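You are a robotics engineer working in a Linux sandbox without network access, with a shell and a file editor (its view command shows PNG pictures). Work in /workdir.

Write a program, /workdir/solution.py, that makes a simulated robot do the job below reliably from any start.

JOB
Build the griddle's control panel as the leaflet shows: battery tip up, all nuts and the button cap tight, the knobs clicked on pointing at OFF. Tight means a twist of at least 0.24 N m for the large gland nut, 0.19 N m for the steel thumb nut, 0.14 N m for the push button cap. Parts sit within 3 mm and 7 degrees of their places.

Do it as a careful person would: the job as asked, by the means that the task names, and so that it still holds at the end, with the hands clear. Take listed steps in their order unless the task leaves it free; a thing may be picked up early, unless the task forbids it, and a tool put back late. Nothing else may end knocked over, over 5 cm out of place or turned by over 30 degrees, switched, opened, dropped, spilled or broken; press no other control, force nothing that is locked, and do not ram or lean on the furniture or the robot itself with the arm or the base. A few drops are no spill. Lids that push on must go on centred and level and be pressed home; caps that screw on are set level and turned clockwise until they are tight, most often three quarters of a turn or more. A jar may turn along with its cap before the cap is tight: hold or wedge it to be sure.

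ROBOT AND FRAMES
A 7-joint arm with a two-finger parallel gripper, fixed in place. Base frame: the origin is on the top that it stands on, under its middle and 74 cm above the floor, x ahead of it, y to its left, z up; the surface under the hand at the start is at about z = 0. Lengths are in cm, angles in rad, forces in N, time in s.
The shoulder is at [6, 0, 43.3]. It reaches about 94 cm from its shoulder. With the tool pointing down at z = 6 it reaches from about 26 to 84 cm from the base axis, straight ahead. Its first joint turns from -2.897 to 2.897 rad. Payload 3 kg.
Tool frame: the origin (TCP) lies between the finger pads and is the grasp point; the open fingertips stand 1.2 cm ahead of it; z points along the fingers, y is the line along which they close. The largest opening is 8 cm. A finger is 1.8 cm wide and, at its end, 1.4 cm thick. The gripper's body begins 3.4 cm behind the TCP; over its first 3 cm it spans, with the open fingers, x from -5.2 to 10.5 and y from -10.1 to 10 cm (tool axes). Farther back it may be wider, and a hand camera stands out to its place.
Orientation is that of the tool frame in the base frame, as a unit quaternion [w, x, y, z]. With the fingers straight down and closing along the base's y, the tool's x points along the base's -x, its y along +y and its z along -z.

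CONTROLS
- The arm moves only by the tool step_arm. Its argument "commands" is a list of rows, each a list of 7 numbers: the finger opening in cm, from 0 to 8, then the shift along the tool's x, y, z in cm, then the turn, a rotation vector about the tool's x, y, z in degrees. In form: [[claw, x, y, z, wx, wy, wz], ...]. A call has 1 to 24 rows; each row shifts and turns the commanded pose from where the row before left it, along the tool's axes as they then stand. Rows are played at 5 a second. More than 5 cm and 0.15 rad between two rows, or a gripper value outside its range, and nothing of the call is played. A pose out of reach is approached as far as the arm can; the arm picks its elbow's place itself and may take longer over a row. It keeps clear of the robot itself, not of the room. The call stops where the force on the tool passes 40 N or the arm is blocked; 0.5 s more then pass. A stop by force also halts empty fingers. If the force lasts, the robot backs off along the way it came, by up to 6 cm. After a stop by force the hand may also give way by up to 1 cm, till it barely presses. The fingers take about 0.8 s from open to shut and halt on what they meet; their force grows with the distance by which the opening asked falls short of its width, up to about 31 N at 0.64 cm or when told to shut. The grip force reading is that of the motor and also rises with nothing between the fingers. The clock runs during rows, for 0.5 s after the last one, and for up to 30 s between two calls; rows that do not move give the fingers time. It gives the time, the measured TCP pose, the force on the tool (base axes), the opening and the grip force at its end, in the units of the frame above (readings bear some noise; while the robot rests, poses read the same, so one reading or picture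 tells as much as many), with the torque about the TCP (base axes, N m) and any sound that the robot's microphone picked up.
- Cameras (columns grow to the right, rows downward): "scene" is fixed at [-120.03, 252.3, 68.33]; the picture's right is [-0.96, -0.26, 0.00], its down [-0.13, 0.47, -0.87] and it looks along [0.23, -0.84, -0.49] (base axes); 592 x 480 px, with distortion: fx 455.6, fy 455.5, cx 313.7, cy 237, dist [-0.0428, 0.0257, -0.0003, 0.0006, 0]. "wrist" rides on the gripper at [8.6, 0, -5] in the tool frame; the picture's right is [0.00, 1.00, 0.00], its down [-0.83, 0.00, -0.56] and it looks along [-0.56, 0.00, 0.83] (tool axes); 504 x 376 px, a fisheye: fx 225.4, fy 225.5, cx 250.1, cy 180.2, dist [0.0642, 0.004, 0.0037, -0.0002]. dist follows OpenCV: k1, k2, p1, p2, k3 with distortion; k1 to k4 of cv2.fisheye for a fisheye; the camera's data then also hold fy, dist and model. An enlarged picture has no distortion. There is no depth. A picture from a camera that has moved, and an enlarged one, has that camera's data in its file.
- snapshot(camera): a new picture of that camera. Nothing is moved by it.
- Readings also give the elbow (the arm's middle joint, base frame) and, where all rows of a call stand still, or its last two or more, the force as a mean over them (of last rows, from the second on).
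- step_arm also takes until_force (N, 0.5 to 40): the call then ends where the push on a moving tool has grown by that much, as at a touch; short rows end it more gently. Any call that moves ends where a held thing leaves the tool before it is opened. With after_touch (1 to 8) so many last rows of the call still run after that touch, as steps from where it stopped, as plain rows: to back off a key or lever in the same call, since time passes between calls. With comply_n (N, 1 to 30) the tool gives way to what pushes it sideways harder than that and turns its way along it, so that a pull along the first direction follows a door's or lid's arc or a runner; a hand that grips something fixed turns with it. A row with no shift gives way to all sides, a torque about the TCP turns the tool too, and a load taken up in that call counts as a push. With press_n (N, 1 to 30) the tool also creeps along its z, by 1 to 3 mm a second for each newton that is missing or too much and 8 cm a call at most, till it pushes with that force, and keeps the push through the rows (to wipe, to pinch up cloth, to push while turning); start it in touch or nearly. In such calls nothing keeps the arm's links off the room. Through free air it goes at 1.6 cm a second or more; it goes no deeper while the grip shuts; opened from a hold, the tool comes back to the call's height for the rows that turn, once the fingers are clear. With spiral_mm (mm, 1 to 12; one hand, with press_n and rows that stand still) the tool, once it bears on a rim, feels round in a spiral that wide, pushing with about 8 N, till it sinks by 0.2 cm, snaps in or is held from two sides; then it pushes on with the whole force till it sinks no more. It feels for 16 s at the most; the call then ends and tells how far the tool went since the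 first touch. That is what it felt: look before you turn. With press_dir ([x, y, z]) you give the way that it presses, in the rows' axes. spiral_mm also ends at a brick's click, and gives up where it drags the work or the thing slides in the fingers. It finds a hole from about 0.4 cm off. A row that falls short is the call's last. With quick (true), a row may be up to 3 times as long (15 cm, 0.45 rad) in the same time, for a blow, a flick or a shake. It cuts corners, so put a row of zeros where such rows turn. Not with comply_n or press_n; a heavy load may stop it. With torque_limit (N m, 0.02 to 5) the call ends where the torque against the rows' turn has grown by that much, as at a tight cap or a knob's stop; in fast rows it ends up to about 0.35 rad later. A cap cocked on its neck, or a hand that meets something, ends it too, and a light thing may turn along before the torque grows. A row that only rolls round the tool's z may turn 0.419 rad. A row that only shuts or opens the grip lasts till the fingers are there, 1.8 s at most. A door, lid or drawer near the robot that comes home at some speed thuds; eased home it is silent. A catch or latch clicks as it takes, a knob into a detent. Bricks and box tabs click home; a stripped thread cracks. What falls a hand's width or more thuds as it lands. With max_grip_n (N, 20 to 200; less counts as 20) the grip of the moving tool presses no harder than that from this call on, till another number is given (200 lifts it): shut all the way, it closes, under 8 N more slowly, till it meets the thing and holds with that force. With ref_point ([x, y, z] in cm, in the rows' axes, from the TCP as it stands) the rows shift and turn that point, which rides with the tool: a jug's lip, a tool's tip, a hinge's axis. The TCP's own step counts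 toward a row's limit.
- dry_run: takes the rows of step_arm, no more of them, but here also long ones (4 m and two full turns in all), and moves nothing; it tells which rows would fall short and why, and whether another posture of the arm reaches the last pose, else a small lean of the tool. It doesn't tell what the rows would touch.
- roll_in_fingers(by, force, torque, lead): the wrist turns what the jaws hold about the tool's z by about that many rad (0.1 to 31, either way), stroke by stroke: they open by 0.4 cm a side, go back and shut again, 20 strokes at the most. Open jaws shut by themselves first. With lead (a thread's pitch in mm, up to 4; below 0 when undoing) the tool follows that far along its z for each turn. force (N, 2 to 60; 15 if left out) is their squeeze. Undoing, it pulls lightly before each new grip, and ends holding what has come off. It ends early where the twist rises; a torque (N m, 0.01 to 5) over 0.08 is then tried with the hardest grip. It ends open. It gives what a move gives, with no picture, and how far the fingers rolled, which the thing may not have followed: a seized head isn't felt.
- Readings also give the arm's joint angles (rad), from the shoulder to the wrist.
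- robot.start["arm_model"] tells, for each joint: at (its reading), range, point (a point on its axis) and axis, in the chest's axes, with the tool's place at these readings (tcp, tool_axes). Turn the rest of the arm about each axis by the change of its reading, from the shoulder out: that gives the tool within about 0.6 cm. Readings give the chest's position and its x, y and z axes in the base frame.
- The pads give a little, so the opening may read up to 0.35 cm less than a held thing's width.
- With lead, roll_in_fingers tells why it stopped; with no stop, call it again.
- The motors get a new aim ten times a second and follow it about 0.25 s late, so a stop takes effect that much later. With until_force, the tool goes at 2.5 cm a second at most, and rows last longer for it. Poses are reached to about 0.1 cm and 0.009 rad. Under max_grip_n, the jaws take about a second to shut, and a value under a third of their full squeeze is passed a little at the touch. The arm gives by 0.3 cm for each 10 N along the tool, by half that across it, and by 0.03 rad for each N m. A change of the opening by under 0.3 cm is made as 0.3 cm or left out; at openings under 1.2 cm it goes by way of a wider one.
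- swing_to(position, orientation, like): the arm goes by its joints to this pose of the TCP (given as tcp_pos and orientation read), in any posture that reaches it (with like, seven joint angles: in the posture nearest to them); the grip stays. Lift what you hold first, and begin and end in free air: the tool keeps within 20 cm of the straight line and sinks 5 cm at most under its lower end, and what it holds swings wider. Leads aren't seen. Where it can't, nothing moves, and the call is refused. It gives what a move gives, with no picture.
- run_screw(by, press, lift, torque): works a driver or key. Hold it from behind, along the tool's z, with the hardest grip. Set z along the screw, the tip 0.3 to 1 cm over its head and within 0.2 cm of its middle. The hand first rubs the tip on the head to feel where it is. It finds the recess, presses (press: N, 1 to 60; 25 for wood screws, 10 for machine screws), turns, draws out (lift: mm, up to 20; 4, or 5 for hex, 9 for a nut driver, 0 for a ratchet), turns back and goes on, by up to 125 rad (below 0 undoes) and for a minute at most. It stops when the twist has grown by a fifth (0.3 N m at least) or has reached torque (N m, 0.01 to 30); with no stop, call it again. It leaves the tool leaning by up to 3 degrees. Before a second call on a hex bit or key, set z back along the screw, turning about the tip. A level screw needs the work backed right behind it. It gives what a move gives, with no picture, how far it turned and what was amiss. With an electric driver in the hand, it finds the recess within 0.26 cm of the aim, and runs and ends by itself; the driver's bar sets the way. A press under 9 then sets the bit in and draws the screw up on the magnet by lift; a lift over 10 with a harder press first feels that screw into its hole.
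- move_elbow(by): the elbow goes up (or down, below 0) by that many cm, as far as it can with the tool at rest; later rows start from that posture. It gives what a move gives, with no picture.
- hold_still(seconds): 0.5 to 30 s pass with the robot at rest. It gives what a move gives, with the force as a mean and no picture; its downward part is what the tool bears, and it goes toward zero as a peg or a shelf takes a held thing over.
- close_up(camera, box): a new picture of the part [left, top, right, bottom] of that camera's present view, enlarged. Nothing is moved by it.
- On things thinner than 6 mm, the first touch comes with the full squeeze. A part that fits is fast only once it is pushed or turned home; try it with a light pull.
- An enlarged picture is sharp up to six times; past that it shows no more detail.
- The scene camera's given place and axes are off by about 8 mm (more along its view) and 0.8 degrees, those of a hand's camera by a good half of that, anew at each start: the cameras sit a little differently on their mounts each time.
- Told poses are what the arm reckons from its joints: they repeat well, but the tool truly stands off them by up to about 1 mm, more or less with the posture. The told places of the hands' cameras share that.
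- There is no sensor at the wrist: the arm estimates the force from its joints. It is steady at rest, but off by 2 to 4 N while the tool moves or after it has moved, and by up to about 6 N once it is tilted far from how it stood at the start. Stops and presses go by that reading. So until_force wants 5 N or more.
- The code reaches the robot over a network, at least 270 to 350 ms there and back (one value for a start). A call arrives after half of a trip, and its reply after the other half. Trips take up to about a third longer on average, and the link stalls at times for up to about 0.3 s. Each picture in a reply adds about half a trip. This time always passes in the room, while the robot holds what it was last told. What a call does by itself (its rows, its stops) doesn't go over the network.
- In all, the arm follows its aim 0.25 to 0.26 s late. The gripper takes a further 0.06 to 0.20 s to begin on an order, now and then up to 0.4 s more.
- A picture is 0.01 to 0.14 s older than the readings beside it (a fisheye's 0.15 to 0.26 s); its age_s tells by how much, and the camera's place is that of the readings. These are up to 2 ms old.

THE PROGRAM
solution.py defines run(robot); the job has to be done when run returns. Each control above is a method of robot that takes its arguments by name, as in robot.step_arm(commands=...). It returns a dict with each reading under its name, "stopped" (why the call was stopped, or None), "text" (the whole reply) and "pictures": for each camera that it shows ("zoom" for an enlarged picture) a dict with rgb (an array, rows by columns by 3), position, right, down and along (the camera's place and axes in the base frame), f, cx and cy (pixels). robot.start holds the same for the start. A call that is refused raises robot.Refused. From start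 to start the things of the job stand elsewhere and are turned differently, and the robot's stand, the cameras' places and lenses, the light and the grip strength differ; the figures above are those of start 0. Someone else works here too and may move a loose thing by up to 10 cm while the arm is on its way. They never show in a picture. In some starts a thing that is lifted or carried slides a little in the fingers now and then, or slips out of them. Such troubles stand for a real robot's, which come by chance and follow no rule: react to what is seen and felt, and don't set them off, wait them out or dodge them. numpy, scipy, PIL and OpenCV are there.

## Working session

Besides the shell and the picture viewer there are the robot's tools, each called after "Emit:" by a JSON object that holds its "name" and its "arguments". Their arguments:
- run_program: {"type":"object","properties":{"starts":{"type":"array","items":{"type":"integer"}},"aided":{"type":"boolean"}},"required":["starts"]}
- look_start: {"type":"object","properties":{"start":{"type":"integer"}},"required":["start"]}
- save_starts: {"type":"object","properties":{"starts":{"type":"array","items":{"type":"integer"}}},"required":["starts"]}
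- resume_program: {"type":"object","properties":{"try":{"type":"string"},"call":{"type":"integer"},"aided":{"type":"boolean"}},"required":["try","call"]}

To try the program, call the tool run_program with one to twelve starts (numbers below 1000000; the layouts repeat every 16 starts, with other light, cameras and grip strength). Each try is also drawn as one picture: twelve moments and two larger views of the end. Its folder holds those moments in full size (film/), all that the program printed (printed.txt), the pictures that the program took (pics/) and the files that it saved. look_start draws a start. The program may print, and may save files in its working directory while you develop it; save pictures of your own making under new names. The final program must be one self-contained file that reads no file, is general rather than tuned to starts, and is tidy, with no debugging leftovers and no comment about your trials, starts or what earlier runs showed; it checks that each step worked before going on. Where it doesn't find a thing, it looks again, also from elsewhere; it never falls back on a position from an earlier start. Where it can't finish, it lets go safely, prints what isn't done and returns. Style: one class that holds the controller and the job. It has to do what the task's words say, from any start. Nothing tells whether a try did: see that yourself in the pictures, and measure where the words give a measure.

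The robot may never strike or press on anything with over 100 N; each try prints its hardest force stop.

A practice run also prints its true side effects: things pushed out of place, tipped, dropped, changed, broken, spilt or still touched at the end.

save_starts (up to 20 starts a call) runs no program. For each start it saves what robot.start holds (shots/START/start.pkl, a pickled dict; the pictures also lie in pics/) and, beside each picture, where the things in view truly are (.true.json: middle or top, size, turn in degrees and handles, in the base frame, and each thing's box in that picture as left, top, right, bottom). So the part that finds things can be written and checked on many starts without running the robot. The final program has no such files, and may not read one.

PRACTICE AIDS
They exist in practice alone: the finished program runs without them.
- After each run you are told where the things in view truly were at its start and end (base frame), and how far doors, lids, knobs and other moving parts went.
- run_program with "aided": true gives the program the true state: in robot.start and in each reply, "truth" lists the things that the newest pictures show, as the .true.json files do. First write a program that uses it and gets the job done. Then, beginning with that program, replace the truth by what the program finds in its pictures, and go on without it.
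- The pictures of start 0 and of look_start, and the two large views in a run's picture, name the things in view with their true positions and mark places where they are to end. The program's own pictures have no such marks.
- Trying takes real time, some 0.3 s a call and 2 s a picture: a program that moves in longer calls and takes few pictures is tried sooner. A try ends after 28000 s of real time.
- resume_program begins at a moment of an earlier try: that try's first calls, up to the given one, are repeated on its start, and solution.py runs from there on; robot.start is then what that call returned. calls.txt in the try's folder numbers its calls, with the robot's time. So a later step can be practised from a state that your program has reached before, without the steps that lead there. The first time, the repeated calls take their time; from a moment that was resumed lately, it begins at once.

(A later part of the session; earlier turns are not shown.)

```bash
cd /workdir; cut -c1-200 runs/041_start136/log.txt | head -135
```

```text
CHECKPOINT 168 before seal bush
> try_step ('seal bush', 7.2) 
  #169 swing 34.6 50.3 28.5 [1.0, 0.5, 0.0, 1.8, 0.2, 1.3, 0.4] 
     locate TRAY v170 s0.84 30.18 46.14 -0.00 d 0.12 -0.07 -0.00 yaw -93.4 tilt 0.0
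   stock: fascia [38.2 13.5 -0. ]; seal bush [43.4 30.5  0.6]; gland nut [24.7 42.4  0.4]; gland nut [25.6 54.8  0.4]; battery [38.5 45.8  0.4]
KNOWN seal bush [-17.3  17.    0.6] t82
> take ('seal bush', array([43.35, 30.5 ,  0.58])) ('seal bush', 7.2)
> drag ('seal bush', array([43.35, 30.5 ,  0.58]))
  #171 swing 41.2 31.2 11.3 [0.7, 0.5, 0.0, 2.4, -0.0, 0.2, 0.7] 
     locate BUSH v173 s0.00 43.22 30.57 0.52 d -0.14 0.08 -0.06 yaw 171.9 tilt 81.9
< drag None cpu 4.6 
< take False cpu 10.8 
< try_step False cpu 11.3 
> try_step ('seal bush', 7.2) 
  #174 swing 36.2 47.4 28.5 [0.8, 0.4, 0.1, 1.9, 0.3, 1.1, 0.7] 
     locate TRAY v175 s0.83 30.04 46.19 -0.00 d -0.15 0.05 -0.00 yaw -93.4 tilt 0.0
   stock: fascia [38.2 13.5 -0. ]; gland nut [24.6 42.5  0.4]; gland nut [25.6 54.9  0.4]; battery [38.4 45.8  0.4]
> check_spot  seal bush 
  #176 swing 49.3 29.3 28.6 [0.4, 0.3, 0.1, 2.1, 0.3, 1.1, 0.7] 
     SUSPECTS seal bush 177 [[32.7, 30.4, 0.9], [29.1, 21.6, 1.9], [31.1, 19.3, 1.8], [43.6, 26.2, 0.7]]
> examine seal bush 
  #178 swing 33.0 36.7 11.4 [1.0, 0.5, 0.0, 2.2, -0.2, 0.8, -0.2] 
  #180 swing 32.8 27.3 11.3 [0.8, 0.4, -0.0, 2.5, 0.3, 0.6, 0.2] 
     LIE seal bush [179, 181] [32.68, 30.42, 0.87]
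     lie BUSH v179 s0.54 32.47 29.60 0.87 d -0.32 -0.03 0.02 yaw 95.7 tilt 88.8
  #182 swing 37.6 33.6 11.4 [0.9, 0.5, -0.0, 2.3, -0.6, 0.6, -0.5] 
     locate BUSH v183 s0.65 32.59 29.56 0.83 d 0.12 -0.04 -0.05 yaw 95.7 tilt 88.8
< examine True cpu 6.3 
< check_spot True cpu 12.1 
KNOWN seal bush [-15.6   6.2   0.9] t89
> take ('seal bush', array([32.47, 29.6 ,  0.87])) ('seal bush', 7.2)
  #184 swing 32.8 33.2 14.3 [1.0, 0.3, -0.1, 2.6, -0.3, 0.3, -1.4] 
  #185 swing 31.9 30.2 11.2 [1.1, 0.4, -0.2, 2.7, -0.0, -0.1, -2.3] 
     locate BUSH v187 s0.77 32.58 29.64 0.78 d 0.11 0.05 -0.09 yaw 95.7 tilt 88.8
  #188 t483 step until=7.0 17r c2.3 [-0.01 -0.03 8.08 0d] > 33.01 30.52 3.12 F -0 -1 1.3 Tz -0.17 w2.30  
  #189 t485 step until=7.0 6r c2.3 [-0.18 0.03 1.59 -0d] > 33.09 30.55 1.51 F 0 -0 2.7 Tz -0.14 w2.30  
  #190 t486 step 1r c0.0 [0.00 0.00 0.00 0d] > 33.09 30.56 1.52 F 0 -0 2.8 Tz -0.12 w1.58  
  #191 t488 step 6r c0.0 [0.37 -0.03 -10.70 0d] > 31.95 30.18 12.10 F 2 -1 0.2 Tz -0.18 w1.58  
< take True cpu 6.9 ('held', array([-0.82,  0.83,  0.51]), array([ 0., -1.,  0.]))
> line_up ('seal bush', 7.2)
< line_up None cpu 0.0 ('held', array([-0.82,  0.83,  0.51]), array([ 0., -1.,  0.]))
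> put_down
  #192 swing 29.4 38.6 15.2 [1.1, 0.4, -0.1, 2.4, -0.0, 0.6, -1.0] 
  #193 swing 20.8 46.5 12.2 [1.2, 0.7, 0.1, 1.9, 0.1, 1.1, 0.2] 
  #195 t501 step until=7.0 17r c0.0 [-4.55 -0.07 6.69 0d] > 20.92 46.46 4.15 F 1 -4 0.9 Tz -0.14 w1.58  
  #196 t506 step until=6.0 23r c0.0 [-1.23 0.05 1.91 -0d] > 20.87 46.41 2.19 F -0 -2 4.1 Tz -0.08 w1.58 STOP in row 23: the force on the tool changed by as much  
  #197 t507 step 1r c0.0 [0.08 -0.00 -0.12 0d] > 20.90 46.41 2.30 F 1 -2 2.6 Tz -0.25 w1.58  
  #198 t508 step 1r c2.6 [0.00 0.00 0.00 0d] > 20.90 46.42 2.30 F 1 -2 2.7 Tz -0.25 w2.57  
  #199 t510 step 6r c2.6 [5.58 0.05 -8.20 -0d] > 20.76 46.48 12.23 F 1 -2 -0.6 Tz -0.28 w2.57  
< put_down True cpu 2.6 
< try_step False cpu 22.0 
> try_step ('seal bush', 7.2) 
  #200 swing 34.7 50.3 28.4 [1.0, 0.5, -0.0, 1.8, 0.2, 1.3, 0.4] 
     locate TRAY v201 s0.83 29.88 46.20 -0.00 d -0.16 0.01 -0.00 yaw -93.3 tilt 0.0
   stock: fascia [38.2 13.5 -0. ]; gland nut [24.7 42.5  0.4]; gland nut [25.6 54.9  0.4]; battery [38.4 45.8  0.4]
> check_spot  seal bush 
  #202 swing 15.6 51.0 28.5 [1.4, 0.3, 0.1, 2.1, -0.4, 1.1, -0.6] 
     spot BUSH v203 s0.65 24.75 42.50 0.40 d 0.00 0.00 0.00 yaw -0.0 tilt 0.0
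     spot BUSH v203 s0.52 21.10 46.77 0.40 d 0.00 0.00 0.00 yaw 0.0 tilt 0.0
> examine seal bush 
  #204 swing 19.3 50.6 11.7 [1.3, 0.6, 0.0, 2.1, -0.1, 0.6, -0.3] 
  #206 swing 21.0 42.6 11.7 [1.2, 0.5, -0.0, 2.4, 0.2, 0.5, 0.3] 
     LIE seal bush [205, 207] [21.1, 46.77, 1.2]
     lie BUSH v205 s0.73 20.38 47.17 1.22 d -0.05 -0.02 -0.05 yaw 148.3 tilt 95.4
< examine True cpu 4.5 
< check_spot True cpu 5.3 
KNOWN seal bush [-31.6  -5.7   1.1] t85
> take ('seal bush', array([21.72, 46.32,  1.07])) ('seal bush', 7.2)
  #208 swing 16.1 45.9 14.4 [1.4, 0.5, 0.0, 2.2, -0.3, 0.8, -0.1] 
  #209 swing 15.2 50.6 11.3 [1.5, 0.7, 0.0, 2.0, -0.7, 1.1, -0.4] 
     locate BUSH v211 s0.56 21.79 46.30 0.94 d 0.07 -0.02 -0.13 yaw -31.7 tilt 84.6
  #212 t537 step until=7.0 21r c2.3 [-0.08 0.07 10.23 0d] > 21.06 46.78 3.67 F -3 -1 -0.6 Tz 0.12 w2.29  
  #213 t539 step until=7.0 6r c2.3 [-1.21 0.00 1.10 -0d] > 20.94 46.89 2.07 F -1 -1 3.2 Tz 0.03 w2.29  
  #214 t541 step 1r c0.0 [0.00 0.00 0.00 0d] > 20.95 46.89 2.08 F -1 -1 3.2 Tz 0.03 w1.51  
  #215 t543 step 7r c0.0 [1.79 0.03 -12.11 -0d] > 15.06 50.63 12.20 F 1 -2 2.0 Tz -0.02 w1.51  
< take True cpu 2.0 ('held', array([-0.01,  0.04,  1.35]), array([-0.67, -0.  , -0.75]))
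> line_up ('seal bush', 7.2)
< line_up None cpu 0.0 ('held', array([-0.01,  0.04,  1.35]), array([-0.67, -0.  , -0.75]))
> put_down
  #216 swing 11.9 46.5 14.8 [1.5, 0.6, 0.1, 2.1, -0.4, 1.1, -1.8] 
  #217 swing 8.7 44.3 11.2 [1.4, 0.6, 0.1, 2.1, -0.1, 1.0, -3.1] 
  #219 t555 step until=7.0 16r c0.0 [3.97 -0.07 6.39 -0d] > 8.77 44.39 3.68 F -0 -1 0.7 Tz -0.18 w1.51  
  #220 t560 step until=6.0 23r c0.0 [1.11 -0.08 1.93 0d] > 8.74 44.48 1.55 F 0 -3 1.2 Tz -0.14 w1.49  
  #221 t562 step 1r c2.6 [0.00 0.00 0.00 0d] > 8.73 44.42 1.53 F -0 -3 0.4 Tz -0.07 w2.59  
  #222 t564 step 6r c2.6 [-5.13 -0.05 -8.22 0d] > 8.65 44.29 11.18 F -1 -3 1.6 Tz 0.02 w2.59  
< put_down True cpu 2.4 
< try_step False cpu 10.1 
> try_step ('seal bush', 7.2) 
  #223 swing 34.5 50.2 28.6 [1.0, 0.5, -0.0, 1.8, 0.2, 1.3, 0.3] 
     locate TRAY v224 s0.84 29.91 46.14 -0.00 d 0.03 -0.06 -0.00 yaw -93.4 tilt 0.0
   stock: fascia [38.2 13.5 -0. ]; gland nut [24.7 42.4  0.4]; gland nut [25.6 54.8  0.4]; battery [38.5 45.8  0.4]
> check_spot  seal bush 
  #225 swing 13.7 47.2 28.6 [1.2, 0.2, 0.1, 2.3, 0.3, 1.0, 0.6] 
     spot BUSH v226 s0.94 8.42 43.79 0.00 d 0.00 0.00 0.00 yaw -0.0 tilt 0.0
> examine seal bush 
  #227 swing 14.5 44.4 11.3 [1.3, 0.5, 0.0, 2.4, 0.8, 0.5, 0.6] 
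  #229 swing 11.2 38.5 11.3 [1.5, 0.4, 0.0, 2.6, 0.6, 0.3, 0.5] 
     LIE seal bush [228, 230] [8.42, 43.79, 0.8]
     lie BUSH v228 s0.82 8.45 43.79 -0.03 d 0.02 -0.01 -0.03 yaw -0.0 tilt 0.9
< examine True cpu 3.7 
< check_spot True cpu 4.2 
KNOWN seal bush [-28.1 -18.7   0. ] t0
> take ('seal bush', array([ 8.44, 43.78,  0.  ])) ('seal bush', 7.2)
  #231 swing 8.5 43.8 11.2 [1.5, 0.4, -0.0, 2.5, 0.0, 0.2, 1.5] 
     locate BUSH v233 s0.72 8.44 43.76 0.00 d 0.00 -0.02 0.00 yaw -0.0 tilt 0.0
  #234 t588 step until=7.0 15r c2.6 [0.05 0.02 7.30 0d] > 8.48 43.84 3.93 F 1 -1 3.1 Tz -0.03 w2.59  
  #235 t590 step until=7.0 6r c2.6 [0.06 -0.03 1.72 0d] > 8.42 43.84 2.09 F -2 -2 3.6 Tz 0.02 w2.59  
  #236 t591 step 1r c0.0 [0.00 0.00 0.00 0d] > 8.44 43.77 2.15 F -1 -1 2.1 Tz 0.13 w1.46  
  #237 t593 step 6r c0.0 [0.02 0.04 -10.01 -0d] > 8.41 43.75 12.11 F -1 -2 0.3 Tz -0.15 w1.46  
< take True cpu 0.6 ('held', array([0.02, 0.04, 2.14]), array([-0., -0., -1.]))
> line_up ('seal bush', 7.2)
  #238 swing 29.4 28.3 13.3 [0.8, 0.3, 0.2, 2.7, 1.3, 0.0, 1.0] 
  #239 swing 24.7 7.2 14.6 [0.2, 0.2, 0.4, 2.9, 2.4, -0.1, 0.7] 
> look_at_held
     locate BUSH v241 s0.55 24.69 7.17 12.46 d -0.05 -0.01 -0.01 yaw -138.8 tilt 0.7
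     fit BUSH v241 s0.55 24.68 7.16 12.45 d -0.02 -0.01 -0.01 yaw -138.8 tilt 1.0
< look_at_held True cpu 0.4 ('held', array([-0.04,  0.01,  2.16]), array([ 0.02,  0.01, -1.  ]))
> look_at_place ('seal bush', 7.2)
     locate station v242 s0.71 24.51 7.19 0.00 d -0.16 -0.05 -0.00 yaw 0.0 tilt 0.0
< look_at_place True cpu 0.2 ('held', array([-0.04,  0.01,  2.16]), array([ 0.02,  0.01, -1.  ]))
< line_up  cpu 0.9 ('held', array([-0.04,  0.01,  2.16]), array([ 0.02,  0.01, -1.  ]))
> insert ('seal bush', 7.2) 
  #243 t603 step until=12.0 6r c0.0 [-0.16 -0.16 2.75 0d] > 24.40 7.33 11.88 F 0 -0 3.4 Tz -0.09 w1.46  
  #244 t604 step 1r c0.0 [0.06 0.14 0.03 -0d] > 24.54 7.27 11.77 F -1 -0 0.6 Tz -0.07 w1.46  
  #245 t610 step until=7.0 24r c0.0 [-0.11 0.01 5.87 0d] > 24.58 7.26 6.12 F -4 -4 4.4 Tz -0.01 w1.46  
  #246 t611 step until=7.0 1r c0.0 [-0.00 0.00 0.24 0d] > 24.55 7.31 5.93 F -1 -2 4.3 Tz -0.06 w1.46 STOP in row 1: the force on the tool changed by as much a 
< insert True cpu 0.0 ('held', array([-0.04,  0.01,  2.16]), array([ 0.02,  0.01, -1.  ]))
  #247 t612 step 1r c2.6 [0.00 0.00 0.00 0d] > 24.68 7.35 5.94 F 1 -3 5.4 Tz -0.05 w2.56  
  #248 t613 step 3r c2.6 [0.10 -0.01 -5.50 0d] > 24.62 7.29 11.45 F -1 -1 1.1 Tz -0.05 w2.56  
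> finish ('seal bush', 7.2)
> look_at_fitted ('seal bush', 7.2)
     locate station v249 s0.67 24.63 7.31 0.16 d 0.12 0.12 -0.24 yaw -0.0 tilt 0.0
< look_at_fitted  cpu 0.1 
< finish True cpu 0.1 
< try_step True cpu 6.3 
```

View /workdir/runs/041_start136/film.png

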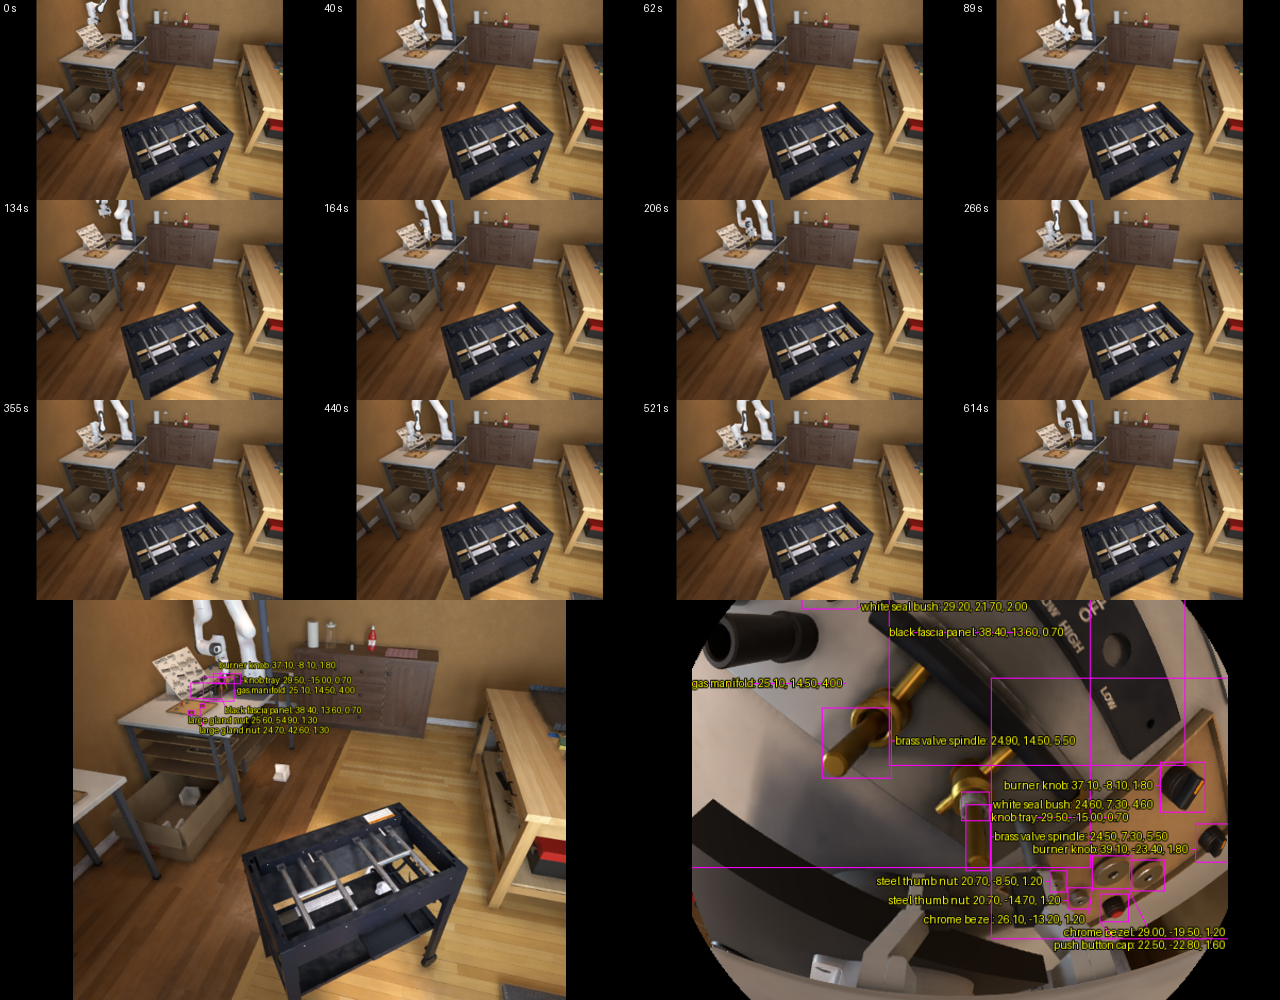

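```bash
cd /workdir; ls runs/040_start136 | grep -v pkl; grep -n "SLIP\|SUSPECTS\|CHECKPOINT\|KNOWN" runs/040_start136/log.txt | cut -c1-170 | head -50; sed -n 1,12p runs/041_start136/calls.txt | cut -c1-160
```

```text
calls.txt
film
film.png
log.txt
pics
printed.txt
solution.py
49:CHECKPOINT 49 before valve spindle
98:CHECKPOINT 69 before valve spindle
137:CHECKPOINT 90 before seal bush
155:SLIP at [40.72 32.66 13.45]
191:     SUSPECTS seal bush 123 [[43.2, 30.5, 0.7], [30.8, 17.3, 1.8], [23.1, 16.0, 2.2], [30.6, 15.2, 0.7]]
219:     SUSPECTS seal bush 140 [[42.9, 30.6, 0.6], [30.9, 17.0, 1.9], [28.0, 15.8, 2.2], [38.2, 20.8, 0.7]]
267:CHECKPOINT 168 before seal bush
290:     SUSPECTS seal bush 182 [[42.8, 30.5, 0.7], [30.8, 17.4, 1.8], [28.1, 15.9, 2.2], [36.1, 9.3, 0.7]]
316:     SUSPECTS seal bush 198 [[42.6, 30.5, 0.6], [27.3, 28.4, 1.8], [41.8, 8.8, 0.6], [28.1, 15.9, 2.2]]
369:     SUSPECTS seal bush 231 [[42.2, 30.7, 0.6], [42.4, 15.7, 0.7], [41.5, 8.2, 0.7], [43.6, 27.3, 0.8]]
395:     SUSPECTS seal bush 247 [[42.0, 30.7, 0.6], [43.4, 41.0, 1.0], [30.2, 10.6, 1.8], [28.6, 15.9, 1.8]]
421:     SUSPECTS seal bush 263 [[41.8, 30.8, 0.8], [51.2, 34.8, 0.6], [27.4, 28.6, 1.8], [30.2, 19.4, 2.1]]
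473:     SUSPECTS seal bush 295 [[40.9, 30.7, 0.6], [27.7, 28.7, 2.2], [31.0, 17.3, 1.9], [28.5, 15.8, 1.9]]
498:     SUSPECTS seal bush 310 [[40.8, 30.8, 0.6], [31.0, 16.5, 2.0], [27.2, 28.5, 1.9], [23.3, 16.0, 2.2]]
523:     SUSPECTS seal bush 325 [[40.6, 30.9, 0.8], [43.4, 41.4, 1.0], [30.8, 16.5, 1.7], [37.7, 22.7, 0.6]]
548:     SUSPECTS seal bush 340 [[40.2, 30.9, 0.7], [42.1, 11.1, 0.5], [24.9, 29.8, 1.9], [30.8, 16.5, 1.8]]
598:     SUSPECTS seal bush 370 [[39.9, 30.9, 0.9], [27.3, 5.6, 2.3], [19.9, 35.8, 1.0], [48.4, 34.9, 0.6]]
623:     SUSPECTS seal bush 385 [[39.8, 30.9, 0.6], [31.0, 17.3, 1.8], [27.5, 28.5, 1.9], [27.3, 22.9, 1.9]]
674:     SUSPECTS seal bush 416 [[39.6, 30.8, 0.6], [27.3, 28.5, 1.9], [23.3, 16.0, 2.3], [38.2, 20.7, 0.7]]
724:     SUSPECTS seal bush 446 [[39.1, 31.0, 0.6], [43.4, 40.9, 0.9], [27.4, 28.5, 2.0], [30.9, 17.5, 2.0]]
749:     SUSPECTS seal bush 461 [[39.1, 31.0, 0.8], [30.8, 17.4, 1.8], [44.0, 54.0, 1.1], [38.3, 20.6, 0.7]]
1 1.3 s step_arm
2 3.4 s swing_to
3 3.7 s snapshot
4 6.2 s swing_to
5 6.5 s snapshot
6 9.0 s swing_to
7 9.3 s snapshot
8 11.7 s swing_to
9 12.0 s snapshot
10 35.1 s swing_to
11 37.8 s swing_to
12 38.0 s close_up
```

```bash
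cd /workdir; diff <(cut -c1-60 runs/040_start136/calls.txt | head -170) <(cut -c1-60 runs/041_start136/calls.txt | head -170) | head -20; diff /tmp/src_040/g_hand.py src/g_hand.py
```

```text
60,170c60,170
< 60 158.5 s swing_to
< 61 160.4 s swing_to
< 62 160.6 s dry_run
< 63 160.9 s close_up
< 64 161.5 s close_up
< 65 164.6 s step_arm
< 66 168.5 s step_arm
< 67 169.8 s step_arm
< 68 171.1 s step_arm
< 69 171.3 s close_up
< 70 174.4 s swing_to
< 71 177.1 s swing_to
< 72 177.4 s close_up
< 73 180.7 s swing_to
< 74 180.9 s dry_run
< 75 181.2 s close_up
< 76 183.5 s step_arm
< 77 185.5 s step_arm
< 78 186.7 s step_arm
247,251c247,261
<     def drag(self, thing):
<         """Draws a part that the fingers cannot get round to where there is more room."""
<         solids, by_holes, options = self.obstacles(but=thing), thing.part is FASCIA_PART, []
<         width, shifts = np.ptp(VALVES) - 1.4 if by_holes else 0.0, self.ways_out(thing, solids)
<         for cost, poses in islice(self.clear_approaches(self.touches(thing), width, solids), 30):
---
>     def pushes(self, thing, way):
>         """Tool poses with the shut fingers low behind a part that is to go one way."""
>         skin, ends = thing.pos + self.skin(thing.part) @ thing.rot.T, []
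>         for turn, lean, gap in product(range(4), (0.0, -0.3, 0.3, -0.6), (0.35, 0.9)):
>             rot = tool_down(heading(way) + turn * np.pi / 2, lean)
>             hand = self.hand_points(0.0, 1.0) @ rot.T
>             pos = (middle_of(thing) - 0.6 * rot[:, 2]) * FLAT + (skin.min(0)[2] + gap - hand.min(0)[2]) * UP
>             low = pos + hand[pos[2] + hand[:, 2] < skin.max(0)[2] + 0.2]
>             pos = pos - ((low @ way).max() - (skin @ way).min() + 0.25) * way
>             ends.append((4.0 * abs(lean) + turn % 2 + gap + self.variety * self.dice.random(), pos, rot))
>         return sorted(ends, key=lambda end: end[0])
> 
>     def strokes(self, starts, shifts, width, solids):
>         """Ways down to a start and on by the first shift that there is room for, as (cost, poses)."""
>         for cost, poses in islice(self.clear_approaches(starts, width, solids), 30):
255,256c265,266
<                     pushing = by_holes and rot[:, 2] @ shift > 0
<                     options.append((cost + loss + 4.0 * pushing, poses + [(pos + shift, rot)]))
---
>                     digs_in = width > 0 and rot[:, 2] @ shift > 0
>                     yield cost + loss + 4.0 * digs_in, poses + [(pos + shift, rot)]
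258c268,276
<         poses = self.go_to_best(options)
---
> 
>     def drag(self, thing):
>         """Pushes a part that the fingers cannot get round to where there is more room, or draws it there."""
>         solids, by_holes, options = self.obstacles(but=thing), thing.part is FASCIA_PART, []
>         width, shifts = np.ptp(VALVES) - 1.4 if by_holes else 0.0, self.ways_out(thing, solids)
>         for loss, shift in () if by_holes else shifts:
>             options += islice(self.strokes(self.pushes(thing, unit(shift)), [(loss, shift)], 0.0, solids), 4)
>         pushing = self.go_to_best(options)
>         poses = pushing or self.go_to_best(list(self.strokes(self.touches(thing), shifts, width, solids)))
267c285
<             if by_holes:
---
>             if by_holes or pushing:
```

```bash
cd /workdir; paste <(cut -c1-40 runs/040_start136/calls.txt | sed -n '55,75p') <(cut -c1-60 runs/041_start136/calls.txt | sed -n '55,75p'); echo; paste <(cut -c1-40 runs/040_start136/calls.txt | sed -n '160,170p') <(cut -c1-60 runs/041_start136/calls.txt | sed -n '160,170p'); sed -n 137,266p runs/040_start136/log.txt | cut -c1-150 | grep -v "locate\|stock" | head -90
```

```text
55 148.3 s step_arm	55 148.3 s step_arm
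56 150.3 s step_arm	56 150.3 s step_arm
57 151.5 s step_arm	57 151.5 s step_arm
58 153.3 s step_arm	58 153.3 s step_arm
59 156.5 s swing_to	59 156.5 s swing_to
60 158.5 s swing_to	60 158.2 s swing_to
61 160.4 s swing_to	61 160.1 s swing_to
62 160.6 s dry_run	62 160.3 s dry_run
63 160.9 s close_up	63 160.6 s close_up
64 161.5 s close_up	64 161.2 s close_up
65 164.6 s step_arm	65 164.3 s step_arm
66 168.5 s step_arm	66 168.2 s step_arm
67 169.8 s step_arm	67 169.3 s step_arm
68 171.1 s step_arm	68 170.6 s step_arm
69 171.3 s close_up	69 170.8 s close_up
70 174.4 s swing_to	70 174.0 s swing_to
71 177.1 s swing_to	71 176.7 s swing_to
72 177.4 s close_up	72 176.9 s close_up
73 180.7 s swing_to	73 180.2 s swing_to
74 180.9 s dry_run	74 180.5 s dry_run
75 181.2 s close_up	75 180.7 s close_up

160 413.4 s dry_run	160 412.9 s dry_run
161 413.7 s close_up	161 413.2 s close_up
162 414.4 s close_up	162 413.9 s close_up
163 417.0 s step_arm	163 416.5 s step_arm
164 422.6 s step_arm	164 418.1 s step_arm
165 423.8 s step_arm	165 419.3 s step_arm
166 425.0 s step_arm	166 420.5 s step_arm
167 426.6 s step_arm	167 422.0 s step_arm
168 426.9 s close_up	168 422.3 s close_up
169 431.2 s swing_to	169 426.7 s swing_to
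170 431.5 s close_up	170 427.0 s close_up
CHECKPOINT 90 before seal bush
> try_step ('seal bush', 0.0) 
  #91 swing 34.7 44.2 23.2 [0.8, 0.3, 0.1, 2.3, 1.2, 0.7, 0.1] 
  #92 swing 32.1 52.0 28.5 [1.1, 0.5, -0.0, 1.7, 0.0, 1.3, 0.0] 
> take ('seal bush', array([41.63, 36.68,  0.4 ])) ('seal bush', 0.0)
  #94 swing 41.7 36.7 11.2 [0.8, 0.5, -0.0, 2.3, 0.0, 0.3, 0.5] 
  #97 t221 step until=7.0 14r c2.6 [0.14 0.00 6.65 -0d] > 41.45 36.70 4.58 F 1 -2 3.1 Tz 0.05 w2.54  
  #98 t223 step until=7.0 6r c2.6 [-0.09 -0.04 1.71 -0d] > 41.58 36.70 2.83 F 1 -2 1.1 Tz -0.06 w2.54  
  #99 t224 step 1r c0.0 [0.00 0.00 0.00 0d] > 41.59 36.68 2.83 F 0 -2 1.1 Tz -0.03 w1.46  
  #100 t226 step 5r c0.0 [0.05 0.02 -9.33 0d] > 41.52 36.58 12.15 F -1 -4 -1.9 Tz -0.20 w1.46  
< take True cpu 0.6 ('held', array([0.02, 0.02, 2.42]), array([ 0.01,  0.  , -1.  ]))
> line_up ('seal bush', 0.0)
   REFUSED swing_to  it found no way there; nothing moved
  #101 t228 swin  > 40.73 32.72 13.47 F 0 -2 1.9 Tz -0.12 w0.00 STOP  thing left the tool; the commanded pose is now the  
  #102 t230 hold secon=1.0 > 40.75 32.76 13.44 F 1 -2 3.1 Tz -0.12 w0.00  
SLIP at [40.72 32.66 13.45]
  #103 t232 step 1r c2.6 [0.00 0.00 0.00 0d] > 40.75 32.76 13.44 F 1 -2 3.1 Tz -0.13 w2.59  
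> try_step ('seal bush', 0.0) 
  #104 swing 31.8 52.0 28.6 [1.1, 0.5, -0.0, 1.7, 0.0, 1.3, 0.0] 
> check_spot  seal bush 
  #106 swing 38.5 38.4 28.6 [0.9, 0.2, 0.0, 2.2, -0.3, 1.1, -0.6] 
     spot BUSH v107 s0.83 21.99 47.31 0.40 d 0.00 0.00 0.00 yaw 0.0 tilt 0.0
     spot BUSH v107 s0.53 43.01 30.58 0.00 d 0.00 0.00 0.00 yaw -0.0 tilt 0.0
> examine seal bush 
  #108 swing 38.5 34.7 11.3 [0.9, 0.5, -0.0, 2.3, -0.8, 0.5, -0.6] 
  #110 swing 38.1 31.5 11.3 [0.8, 0.5, -0.0, 2.3, -0.2, 0.8, -0.2] 
     LIE seal bush [109, 111] [43.01, 30.58, 0.8]
     lie BUSH v109 s0.69 43.80 30.40 0.67 d -0.00 -0.06 -0.17 yaw -8.4 tilt 92.9
< examine True cpu 7.8 
< check_spot True cpu 8.8 
> take ('seal bush', array([42.22, 30.63,  0.59])) ('seal bush', 0.0)
> drag ('seal bush', array([42.22, 30.63,  0.59]))
  #112 swing 42.6 31.1 11.2 [0.7, 0.5, -0.0, 2.4, 0.0, 0.2, 1.1] 
  #115 t272 step until=7.0 14r c0.0 [-0.04 -0.03 6.88 0d] > 42.59 31.11 4.37 F -0 -1 2.8 Tz 0.05 w0.00  
  #116 t276 step until=6.0 23r c0.0 [-0.02 -0.04 2.27 -0d] > 42.62 31.11 2.79 F -1 -2 3.7 Tz 0.15 w0.00 STOP in row 18: the force on the tool changed 
  #117 t282 step until=12.0 24r c0.0 [6.47 -3.09 0.01 0d] > 35.43 30.62 2.78 F 1 2 1.5 Tz -0.12 w0.00  
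  #118 t284 step until=12.0 5r c0.0 [1.35 -0.64 0.00 0d] > 33.95 30.53 2.77 F -0 -1 2.9 Tz 0.02 w0.00  
  #119 t286 step 5r c0.0 [0.00 0.00 -8.44 0d] > 33.82 30.50 11.19 F -0 -3 0.8 Tz -0.09 w0.00  
< drag None cpu 5.9 
< take False cpu 14.9 
< try_step False cpu 24.3 
> try_step ('seal bush', 0.0) 
  #120 swing 28.7 52.2 28.5 [1.3, 0.4, -0.1, 1.8, -0.1, 1.3, -0.3] 
> check_spot  seal bush 
  #122 swing 34.3 36.6 28.5 [0.9, 0.2, 0.0, 2.2, -0.2, 1.1, -0.3] 
     spot BUSH v123 s0.80 22.05 47.20 0.40 d 0.00 0.00 0.00 yaw 0.0 tilt 0.0
     SUSPECTS seal bush 123 [[43.2, 30.5, 0.7], [30.8, 17.3, 1.8], [23.1, 16.0, 2.2], [30.6, 15.2, 0.7]]
> examine seal bush 
  #124 swing 40.6 27.3 11.2 [0.7, 0.5, -0.0, 2.6, -0.1, -0.2, -3.1] 
  #126 swing 36.9 22.9 14.3 [0.6, 0.3, 0.0, 2.7, 0.0, 0.2, -1.4] 
  #127 swing 40.9 27.0 11.2 [0.6, 0.5, 0.0, 2.4, 0.2, 0.4, 0.3] 
     LIE seal bush [125, 128] [43.18, 30.49, 0.73]
     lie BUSH v125 s0.71 43.67 30.39 0.70 d -0.30 0.01 0.04 yaw 171.6 tilt 84.8
< examine True cpu 7.2 
< check_spot True cpu 16.7 
> take ('seal bush', array([43.67, 30.39,  0.7 ])) ('seal bush', 0.0)
> drag ('seal bush', array([43.67, 30.39,  0.7 ]))
  #129 swing 42.4 30.6 11.2 [0.7, 0.5, -0.0, 2.4, 0.0, 0.2, 0.7] 
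  #132 t342 step until=7.0 14r c0.0 [-0.03 0.03 6.77 -0d] > 42.38 30.61 4.48 F 1 -3 3.5 Tz 0.04 w0.00  
  #133 t346 step until=6.0 23r c0.0 [-0.02 0.02 2.21 -0d] > 42.41 30.67 2.77 F -1 -1 3.7 Tz 0.03 w0.00 STOP in row 20: the force on the tool changed b
  #134 t352 step until=12.0 24r c0.0 [7.00 0.49 0.04 0d] > 35.47 31.11 2.81 F 3 2 1.6 Tz -0.16 w0.00  
  #135 t353 step until=12.0 2r c0.0 [0.58 0.04 0.00 0d] > 34.87 31.16 2.77 F 2 -1 1.4 Tz -0.03 w0.00  
  #136 t355 step 5r c0.0 [0.01 -0.01 -8.44 -0d] > 34.85 31.06 11.19 F 0 -3 -0.6 Tz 0.00 w0.00  
< drag None cpu 5.5 
< take False cpu 14.9 
< try_step False cpu 32.3 
> try_step ('seal bush', 0.0) 
  #137 swing 24.4 48.3 28.6 [1.3, 0.2, -0.0, 2.3, -0.5, 0.9, -1.0] 
> check_spot  seal bush 
  #139 swing 38.2 36.2 28.6 [0.9, 0.2, -0.0, 2.1, 0.0, 1.2, 0.0] 
     spot BUSH v140 s0.77 22.07 47.25 0.40 d 0.00 0.00 0.00 yaw -0.0 tilt 0.0
     SUSPECTS seal bush 140 [[42.9, 30.6, 0.6], [30.9, 17.0, 1.9], [28.0, 15.8, 2.2], [38.2, 20.8, 0.7]]
> examine seal bush 
  #141 swing 38.9 31.0 12.0 [0.7, 0.4, -0.0, 2.5, -0.9, 0.2, -1.2] 
  #143 swing 38.8 23.7 15.0 [0.7, 0.3, -0.0, 2.5, -0.3, 0.6, -0.5] 
  #144 swing 42.5 27.4 12.1 [0.6, 0.5, -0.0, 2.2, 0.2, 0.8, 0.2] 
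     LIE seal bush [142, 145] [42.86, 30.57, 0.55]
     lie BUSH v142 s0.54 43.35 30.50 0.58 d -0.29 0.03 0.14 yaw 171.9 tilt 81.9
  #146 swing 43.2 21.4 19.1 [0.6, 0.2, 0.0, 2.5, -0.5, 0.7, -0.1] 
  #147 swing 44.2 22.8 19.1 [0.5, 0.2, 0.0, 2.6, -1.3, 0.4, -0.4] 
  #148 swing 44.2 25.3 12.1 [0.4, 0.5, 0.0, 2.4, -2.1, 0.1, -0.8] 
< examine True cpu 7.6 
< check_spot True cpu 15.4 
> take ('seal bush', array([22.12, 47.23,  0.4 ])) ('seal bush', 0.0)
  #150 swing 22.1 47.3 11.2 [1.2, 0.5, 0.0, 2.3, -0.0, 0.3, 1.0] 
  #153 t401 step until=7.0 14r c2.6 [0.01 0.08 6.87 -0d] > 22.11 47.36 4.39 F -0 -2 0.3 Tz 0.00 w2.59  
  #154 t403 step until=7.0 6r c2.6 [0.04 -0.01 1.77 0d] > 21.96 47.45 2.51 F 0 -3 2.7 Tz -0.03 w2.59  
  #155 t404 step 1r c0.0 [0.00 0.00 0.00 0d] > 21.97 47.44 2.51 F 0 -3 2.8 Tz -0.04 w1.49  
  #156 t406 step 5r c0.0 [-0.07 -0.12 -9.65 0d] > 22.06 47.27 12.27 F 0 -1 -0.2 Tz -0.18 w1.49  
< take True cpu 1.2 ('held', array([-0.07, -0.1 ,  2.1 ]), array([ 0., -0., -1.]))
```

```bash
cd /workdir; cat dev/inject.py; sed -n 215,300p src/g_hand.py
```

```text
def drop(a, rng, start, step):
    part = step.part
    u = rng.uniform(0, 1) if rng.random() < 0.5 else -1
    goal = a.on_panel(step.x)
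    if u < 0:
        a.move(a.pos + (start[2] + rng.uniform(3, 8) - a.foot()[2]) * UP); v = np.array([*rng.normal(0, 0.15, 2), 1.0])
    else:
        pos = (start * (1 - u) + goal * u) * FLAT + (10.0 + a.held.pos[2] + rng.uniform(0, 2.5)) * UP
        v = unit((goal - start) * FLAT) * rng.uniform(0.5, 2.5) * min(1, 5 * u, 5 - 5 * u)
        if part is FASCIA_PART:
            rot = rot_z(rng.normal(0, 0.1)) @ a.rot @ turned_by(rng.normal(0, 0.05, 3)); opts = [(0.0, [(pos - 2 * v, rot), (pos + v, rot)])]
        else: opts = [(0.0, [(pos - 2 * v, tool_down(y, l)), (pos + v, tool_down(y, l))]) for y in np.arange(8) * 0.785 for l in [rng.uniform(-0.2, 0.2)]]
        a.go_to_best([o for o in opts if min(a.air_room(*p) for p in o[1]) > 0.3])
    d = [float(x) for x in v @ a.rot]; a.lose_track(part, a.pos); a.claw = a.opening_for(part)
    a.play([[0.0, *d, 0, 0, 0], [a.claw, *d, 0, 0, 0], [a.claw, *d, 0, 0, 0], [a.claw, 0, 0, 0, 0, 0, 0]])
    a.log('DROP', part.name, round(u, 2)); a.summary = getattr(a, 'summary', '') + ' !%.1f' % u
    raise Slip

def main(a):
    rng = np.random.default_rng(int(abs(a.pos[0] * 1000 + a.robot.start['joint angles'][0] * 1e5)) + SEED)
    todo = {k for k, s in enumerate(STEPS) if rng.random() < CHANCE.get(s.part.name, OTHER)}
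    take = a.take
    def taken(thing, step):
        a.log('KNOWN', thing.part.name, ((thing.pos - a.panel.pos) @ a.panel.rot).round(1), 't%.0f' % np.degrees(np.arccos(np.clip(thing.rot[2, 2], -1, 1))))
        ok = take(thing, step)
        if ok and len(a.done) in todo:
            todo.discard(len(a.done)); drop(a, rng, thing.pos, step)
        return ok
    a.take = taken
    a.build()
SEED, CHANCE, OTHER = 1, {"fascia": 0.0, "valve spindle": 0.6, "battery": 0.6, "knob": 0.5, "bezel": 0.5}, 0.35
        worth += 0.015 * self.variety * shifts @ self.dice.normal(size=3) - 0.025 / ample * lengths
        best = {}
        for k in np.argsort(-worth):
            if worth[k] > worth[lengths.argmin()]:
                way = round(2.5 * heading(shifts[k])), lengths[k] // 3.0
                best.setdefault(way, (8.0 * (worth.max() - worth[k]), shifts[k] + 0.6 * unit(shifts[k])))
        return list(best.values())[:20]

    def touches(self, thing):
        """Tool poses with the fingertips in the fascia's valve holes or on top of another part."""
        part = thing.part
        if part is FASCIA_PART:
            points = [(0.0, thing.pos + thing.rot @ (np.mean(VALVES), 0.0, 0.85))]
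            hands = [(-5.0 * abs(lean), tool_down(heading(thing.rot[:, 1]) + turn, lean))
                     for turn, lean in product((0.0, np.pi), (-0.4, 0.4, -0.25, 0.25))]
        else:
            skin = thing.pos + self.skin(part) @ thing.rot.T
            top = skin[skin[:, 2] > skin[:, 2].max() - 0.1].mean(0)
            beside = 0.9 * rot_z(np.arange(5) * 1.26)[:, 0]
            if part in SLENDER:
                top = middle_of(thing) + part.radius * UP
                beside = np.outer((-0.3, -0.15, 0.15, 0.3), part.height * thing.rot[:, 2])
            points = [(0.0, top)] + [(1.0, top + offset) for offset in beside]
            hands = [(4.0 * abs(lean), tool_down(yaw, lean))
                     for yaw, lean in product(np.arange(16) * np.pi / 8, (0.0, -0.3, 0.3, -0.6))]
        ends = []
        for (off, point), (cost, rot) in product(points, hands):
            tips = FINGER_TIP * abs(rot[2, 2]) + 0.9 * abs(rot[2, 0])
            ends.append((off + cost + self.variety * self.dice.random(),
                         point - 0.5 * rot[:, 2] * FLAT + tips * UP, rot))
        return sorted(ends, key=lambda end: end[0])

    def pushes(self, thing, way):
        """Tool poses with the shut fingers low behind a part that is to go one way."""
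        skin, ends = thing.pos + self.skin(thing.part) @ thing.rot.T, []
        for turn, lean, gap in product(range(4), (0.0, -0.3, 0.3, -0.6), (0.35, 0.9)):
            rot = tool_down(heading(way) + turn * np.pi / 2, lean)
            hand = self.hand_points(0.0, 1.0) @ rot.T
            pos = (middle_of(thing) - 0.6 * rot[:, 2]) * FLAT + (skin.min(0)[2] + gap - hand.min(0)[2]) * UP
            low = pos + hand[pos[2] + hand[:, 2] < skin.max(0)[2] + 0.2]
            pos = pos - ((low @ way).max() - (skin @ way).min() + 0.25) * way
            ends.append((4.0 * abs(lean) + turn % 2 + gap + self.variety * self.dice.random(), pos, rot))
        return sorted(ends, key=lambda end: end[0])

    def strokes(self, starts, shifts, width, solids):
        """Ways down to a start and on by the first shift that there is room for, as (cost, poses)."""
        for cost, poses in islice(self.clear_approaches(starts, width, solids), 30):
            pos, rot = poses[-1]
            for loss, shift in shifts:
                if self.hand_room(np.linspace(pos, pos + shift, 6)[1:], rot, width, solids).min() > 0.15:
                    digs_in = width > 0 and rot[:, 2] @ shift > 0
                    yield cost + loss + 4.0 * digs_in, poses + [(pos + shift, rot)]
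                    break

    def drag(self, thing):
        """Pushes a part that the fingers cannot get round to where there is more room, or draws it there."""
        solids, by_holes, options = self.obstacles(but=thing), thing.part is FASCIA_PART, []
        width, shifts = np.ptp(VALVES) - 1.4 if by_holes else 0.0, self.ways_out(thing, solids)
        for loss, shift in () if by_holes else shifts:
            options += islice(self.strokes(self.pushes(thing, unit(shift)), [(loss, shift)], 0.0, solids), 4)
        pushing = self.go_to_best(options)
        poses = pushing or self.go_to_best(list(self.strokes(self.touches(thing), shifts, width, solids)))
        seen = poses and self.look_closely(thing)
        if not seen or np.linalg.norm(seen.pos - thing.pos) > 0.6:
            return
        back, over, pos, end = (pos + seen.pos - thing.pos for pos, _ in poses)
        rot, self.claw = (seen.rot @ thing.rot.T if by_holes else LEVEL) @ poses[0][1], width
        self.misses.append((pos, rot))
        if self.lower(over, rot, 0.5):
            self.lower(pos - 0.5 * UP, rot, 0.1, 6.0)
            if by_holes or pushing:
                self.move(self.pos + 0.15 * UP)
            self.lower(self.pos + end - pos, force=12.0)
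        moved = (self.pos - over) * FLAT
        self.play(self.rows([(over + moved + 0.3 * UP, rot), (back + moved, rot)], 2.0))
        self.rise()
        if not by_holes:
            self.forget(seen)
            self.lose_track(thing.part, end)

    def best_release(self, held):
        """How a held part is best let go over a flat floor to end upright: cost, foot height and axes."""
        part, (x, _, z) = held.part, held.rot[:, 2]
        rots = tool_down(0.0, wrap(np.arange(-52, 53) * 0.06 - np.arctan2(x, -z)))
        axes = rots @ held.rot
        tilts = np.arccos(np.clip(axes[:, 2, 2], -1, 1))
```

```bash
cd /workdir; cat src/h_job.py; cat build.py; cat dev/full.py
```

```text
    def inspect(self, step):
        """Looks for a part on its place, from other sides if need be."""
        seen = self.look_at_fitted(step)
        for aside in VIEWPOINTS[1:]:
            if seen is None:
                self.check_panel()
                self.go_look(self.on_panel(step.x, step.seat + 2.0), 16.0, aside)
                seen = self.look_at_fitted(step)
        return seen

    def finish(self, step):
        """Makes a part that has been let go on its place fast; tells whether it is home.

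        A part that sits badly is taken up again.
        """
        part = step.part
        fast = self.snapped if part is KNOB_PART else not step.torque
        for attempt in range(5):
            seen = self.inspect(step)
            if seen is None:
                self.lose_track(part, self.on_panel(step.x))
                return False
            high = seen.pos[2] - step.seat
            askew = abs(heading(seen.rot[:, 0] @ self.panel.rot)) if part in KEYED else 0.0
            if fast and high < (0.5 if part is BUSH_PART else 0.25) and askew < 0.115:
                return True
            if step.torque:
                fast = self.tighten(step)
            elif part is KNOB_PART and (self.snapped or high < 0.6 and askew < 0.06 + 0.015 * attempt):
                fast = self.click(step, seen, 24.0 + 3.0 * attempt) or attempt > 1
            else:
                self.loose.append(seen)
                if self.take(seen, step):
                    return False
                self.loose = [thing for thing in self.loose if np.linalg.norm(thing.pos - seen.pos) > 1.5]
        raise Failure(f"the {part.name} does not go home")

    # ------------------------------------------------------------------ the job

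    def prepare(self):
        """Finds the work, calibrates the camera on it and finds it again, more exactly."""
        for calibrated in (False, True):
            views = []
            for turn in (0.0, 0.4, -0.3):
                views += self.look_round(turn)
                if self.survey(views) and self.check_panel() and (calibrated or self.calibrate()):
                    break
            else:
                raise Failure("the manifold, the leaflet and the trays were not all found")

    def try_step(self, step, attempt):
        """One go at a step, from wherever the last one ended; tells whether it is done."""
        if self.held is None:
            if step.part is FASCIA_PART:
                self.check_panel()
            known = self.find(step.part)
            if not self.take(known[attempt // 3 % len(known)], step):
                return False
        axes = self.line_up(step)
        if axes is None or not self.insert(step, axes):
            if axes is None or attempt % 2:
                self.put_down()
            return False
        if step.torque:
            self.start_thread(step)
        self.let_go()
        return self.finish(step)

    def do_step(self, step):
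        for attempt in range(20):
            self.variety = 0.6 * min(attempt, 4)
            try:
                if self.try_step(step, attempt):
                    return
            except Slip:
                self.rise()
                self.set_claw(self.opening_for(step.part))
                if np.linalg.norm((self.pos - self.on_panel(step.x))[:2]) < 4.0 and self.finish(step):
                    return
        raise Failure(f"the {step.part.name} could not be fitted")

    def stand_clear(self):
        """Sets down what the hand still holds and takes the hand away from the work."""
        try:
            self.rise()
            if self.held is not None and not self.put_down():
                self.lower(self.pos * FLAT, step=0.4)
                self.let_go()
        except Slip:
            self.rise()
        self.claw = 8.0
        if self.panel is None or not self.check_panel():
            self.move(self.pos + 5.0 * UP)

    def build(self):
        try:
            self.prepare()
            for step in STEPS:
                self.do_step(step)
                self.done.append(step)
        except (Failure, Slip, self.robot.Refused) as trouble:
            print(f"Stopped: {trouble}.")
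        self.stand_clear()
        left = [step.part.name for step in STEPS[len(self.done):]]
        print("Not done: " + ", ".join(left) + "." if left else "The control panel is built.")
"""build.py final | build.py MAIN.py [run_dir call]"""
import sys,glob,base64,zlib,re
src=''.join(open(f).read() for f in sorted(glob.glob('/workdir/src/[a-y]_*.py')))
if sys.argv[1]=='final':
    out=src+open('/workdir/src/z_run.py').read()
else:
    res=None
    if len(sys.argv)>2: res=(int(sys.argv[3]),base64.b64encode(zlib.compress(open('/workdir/runs/%s/c%03d.pkl'%(sys.argv[2],int(sys.argv[3])),'rb').read())).decode())
    T="survey check_panel check_spot take line_up look_at_held look_at_place insert feel_round tighten resists click go_to_turn drag look_at_fitted put_down try_step check_fascia examine finish".split()
    out=src+'\nRESUME=%r\nTRACED=%r\n'%(res,T)+open('/workdir/dev/harness.py').read()+open(sys.argv[1]).read()
open('/workdir/solution.py','w').write(out); compile(out,'solution.py','exec'); print(len(out.splitlines()),'lines')

def main(a):
    if RESUME:
        a.prepare = lambda: None
        global STEPS
        todo, a.do_step = a.do_step, lambda step: a.done.remove(step) if step in a.done else todo(step)
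    a.build()
```

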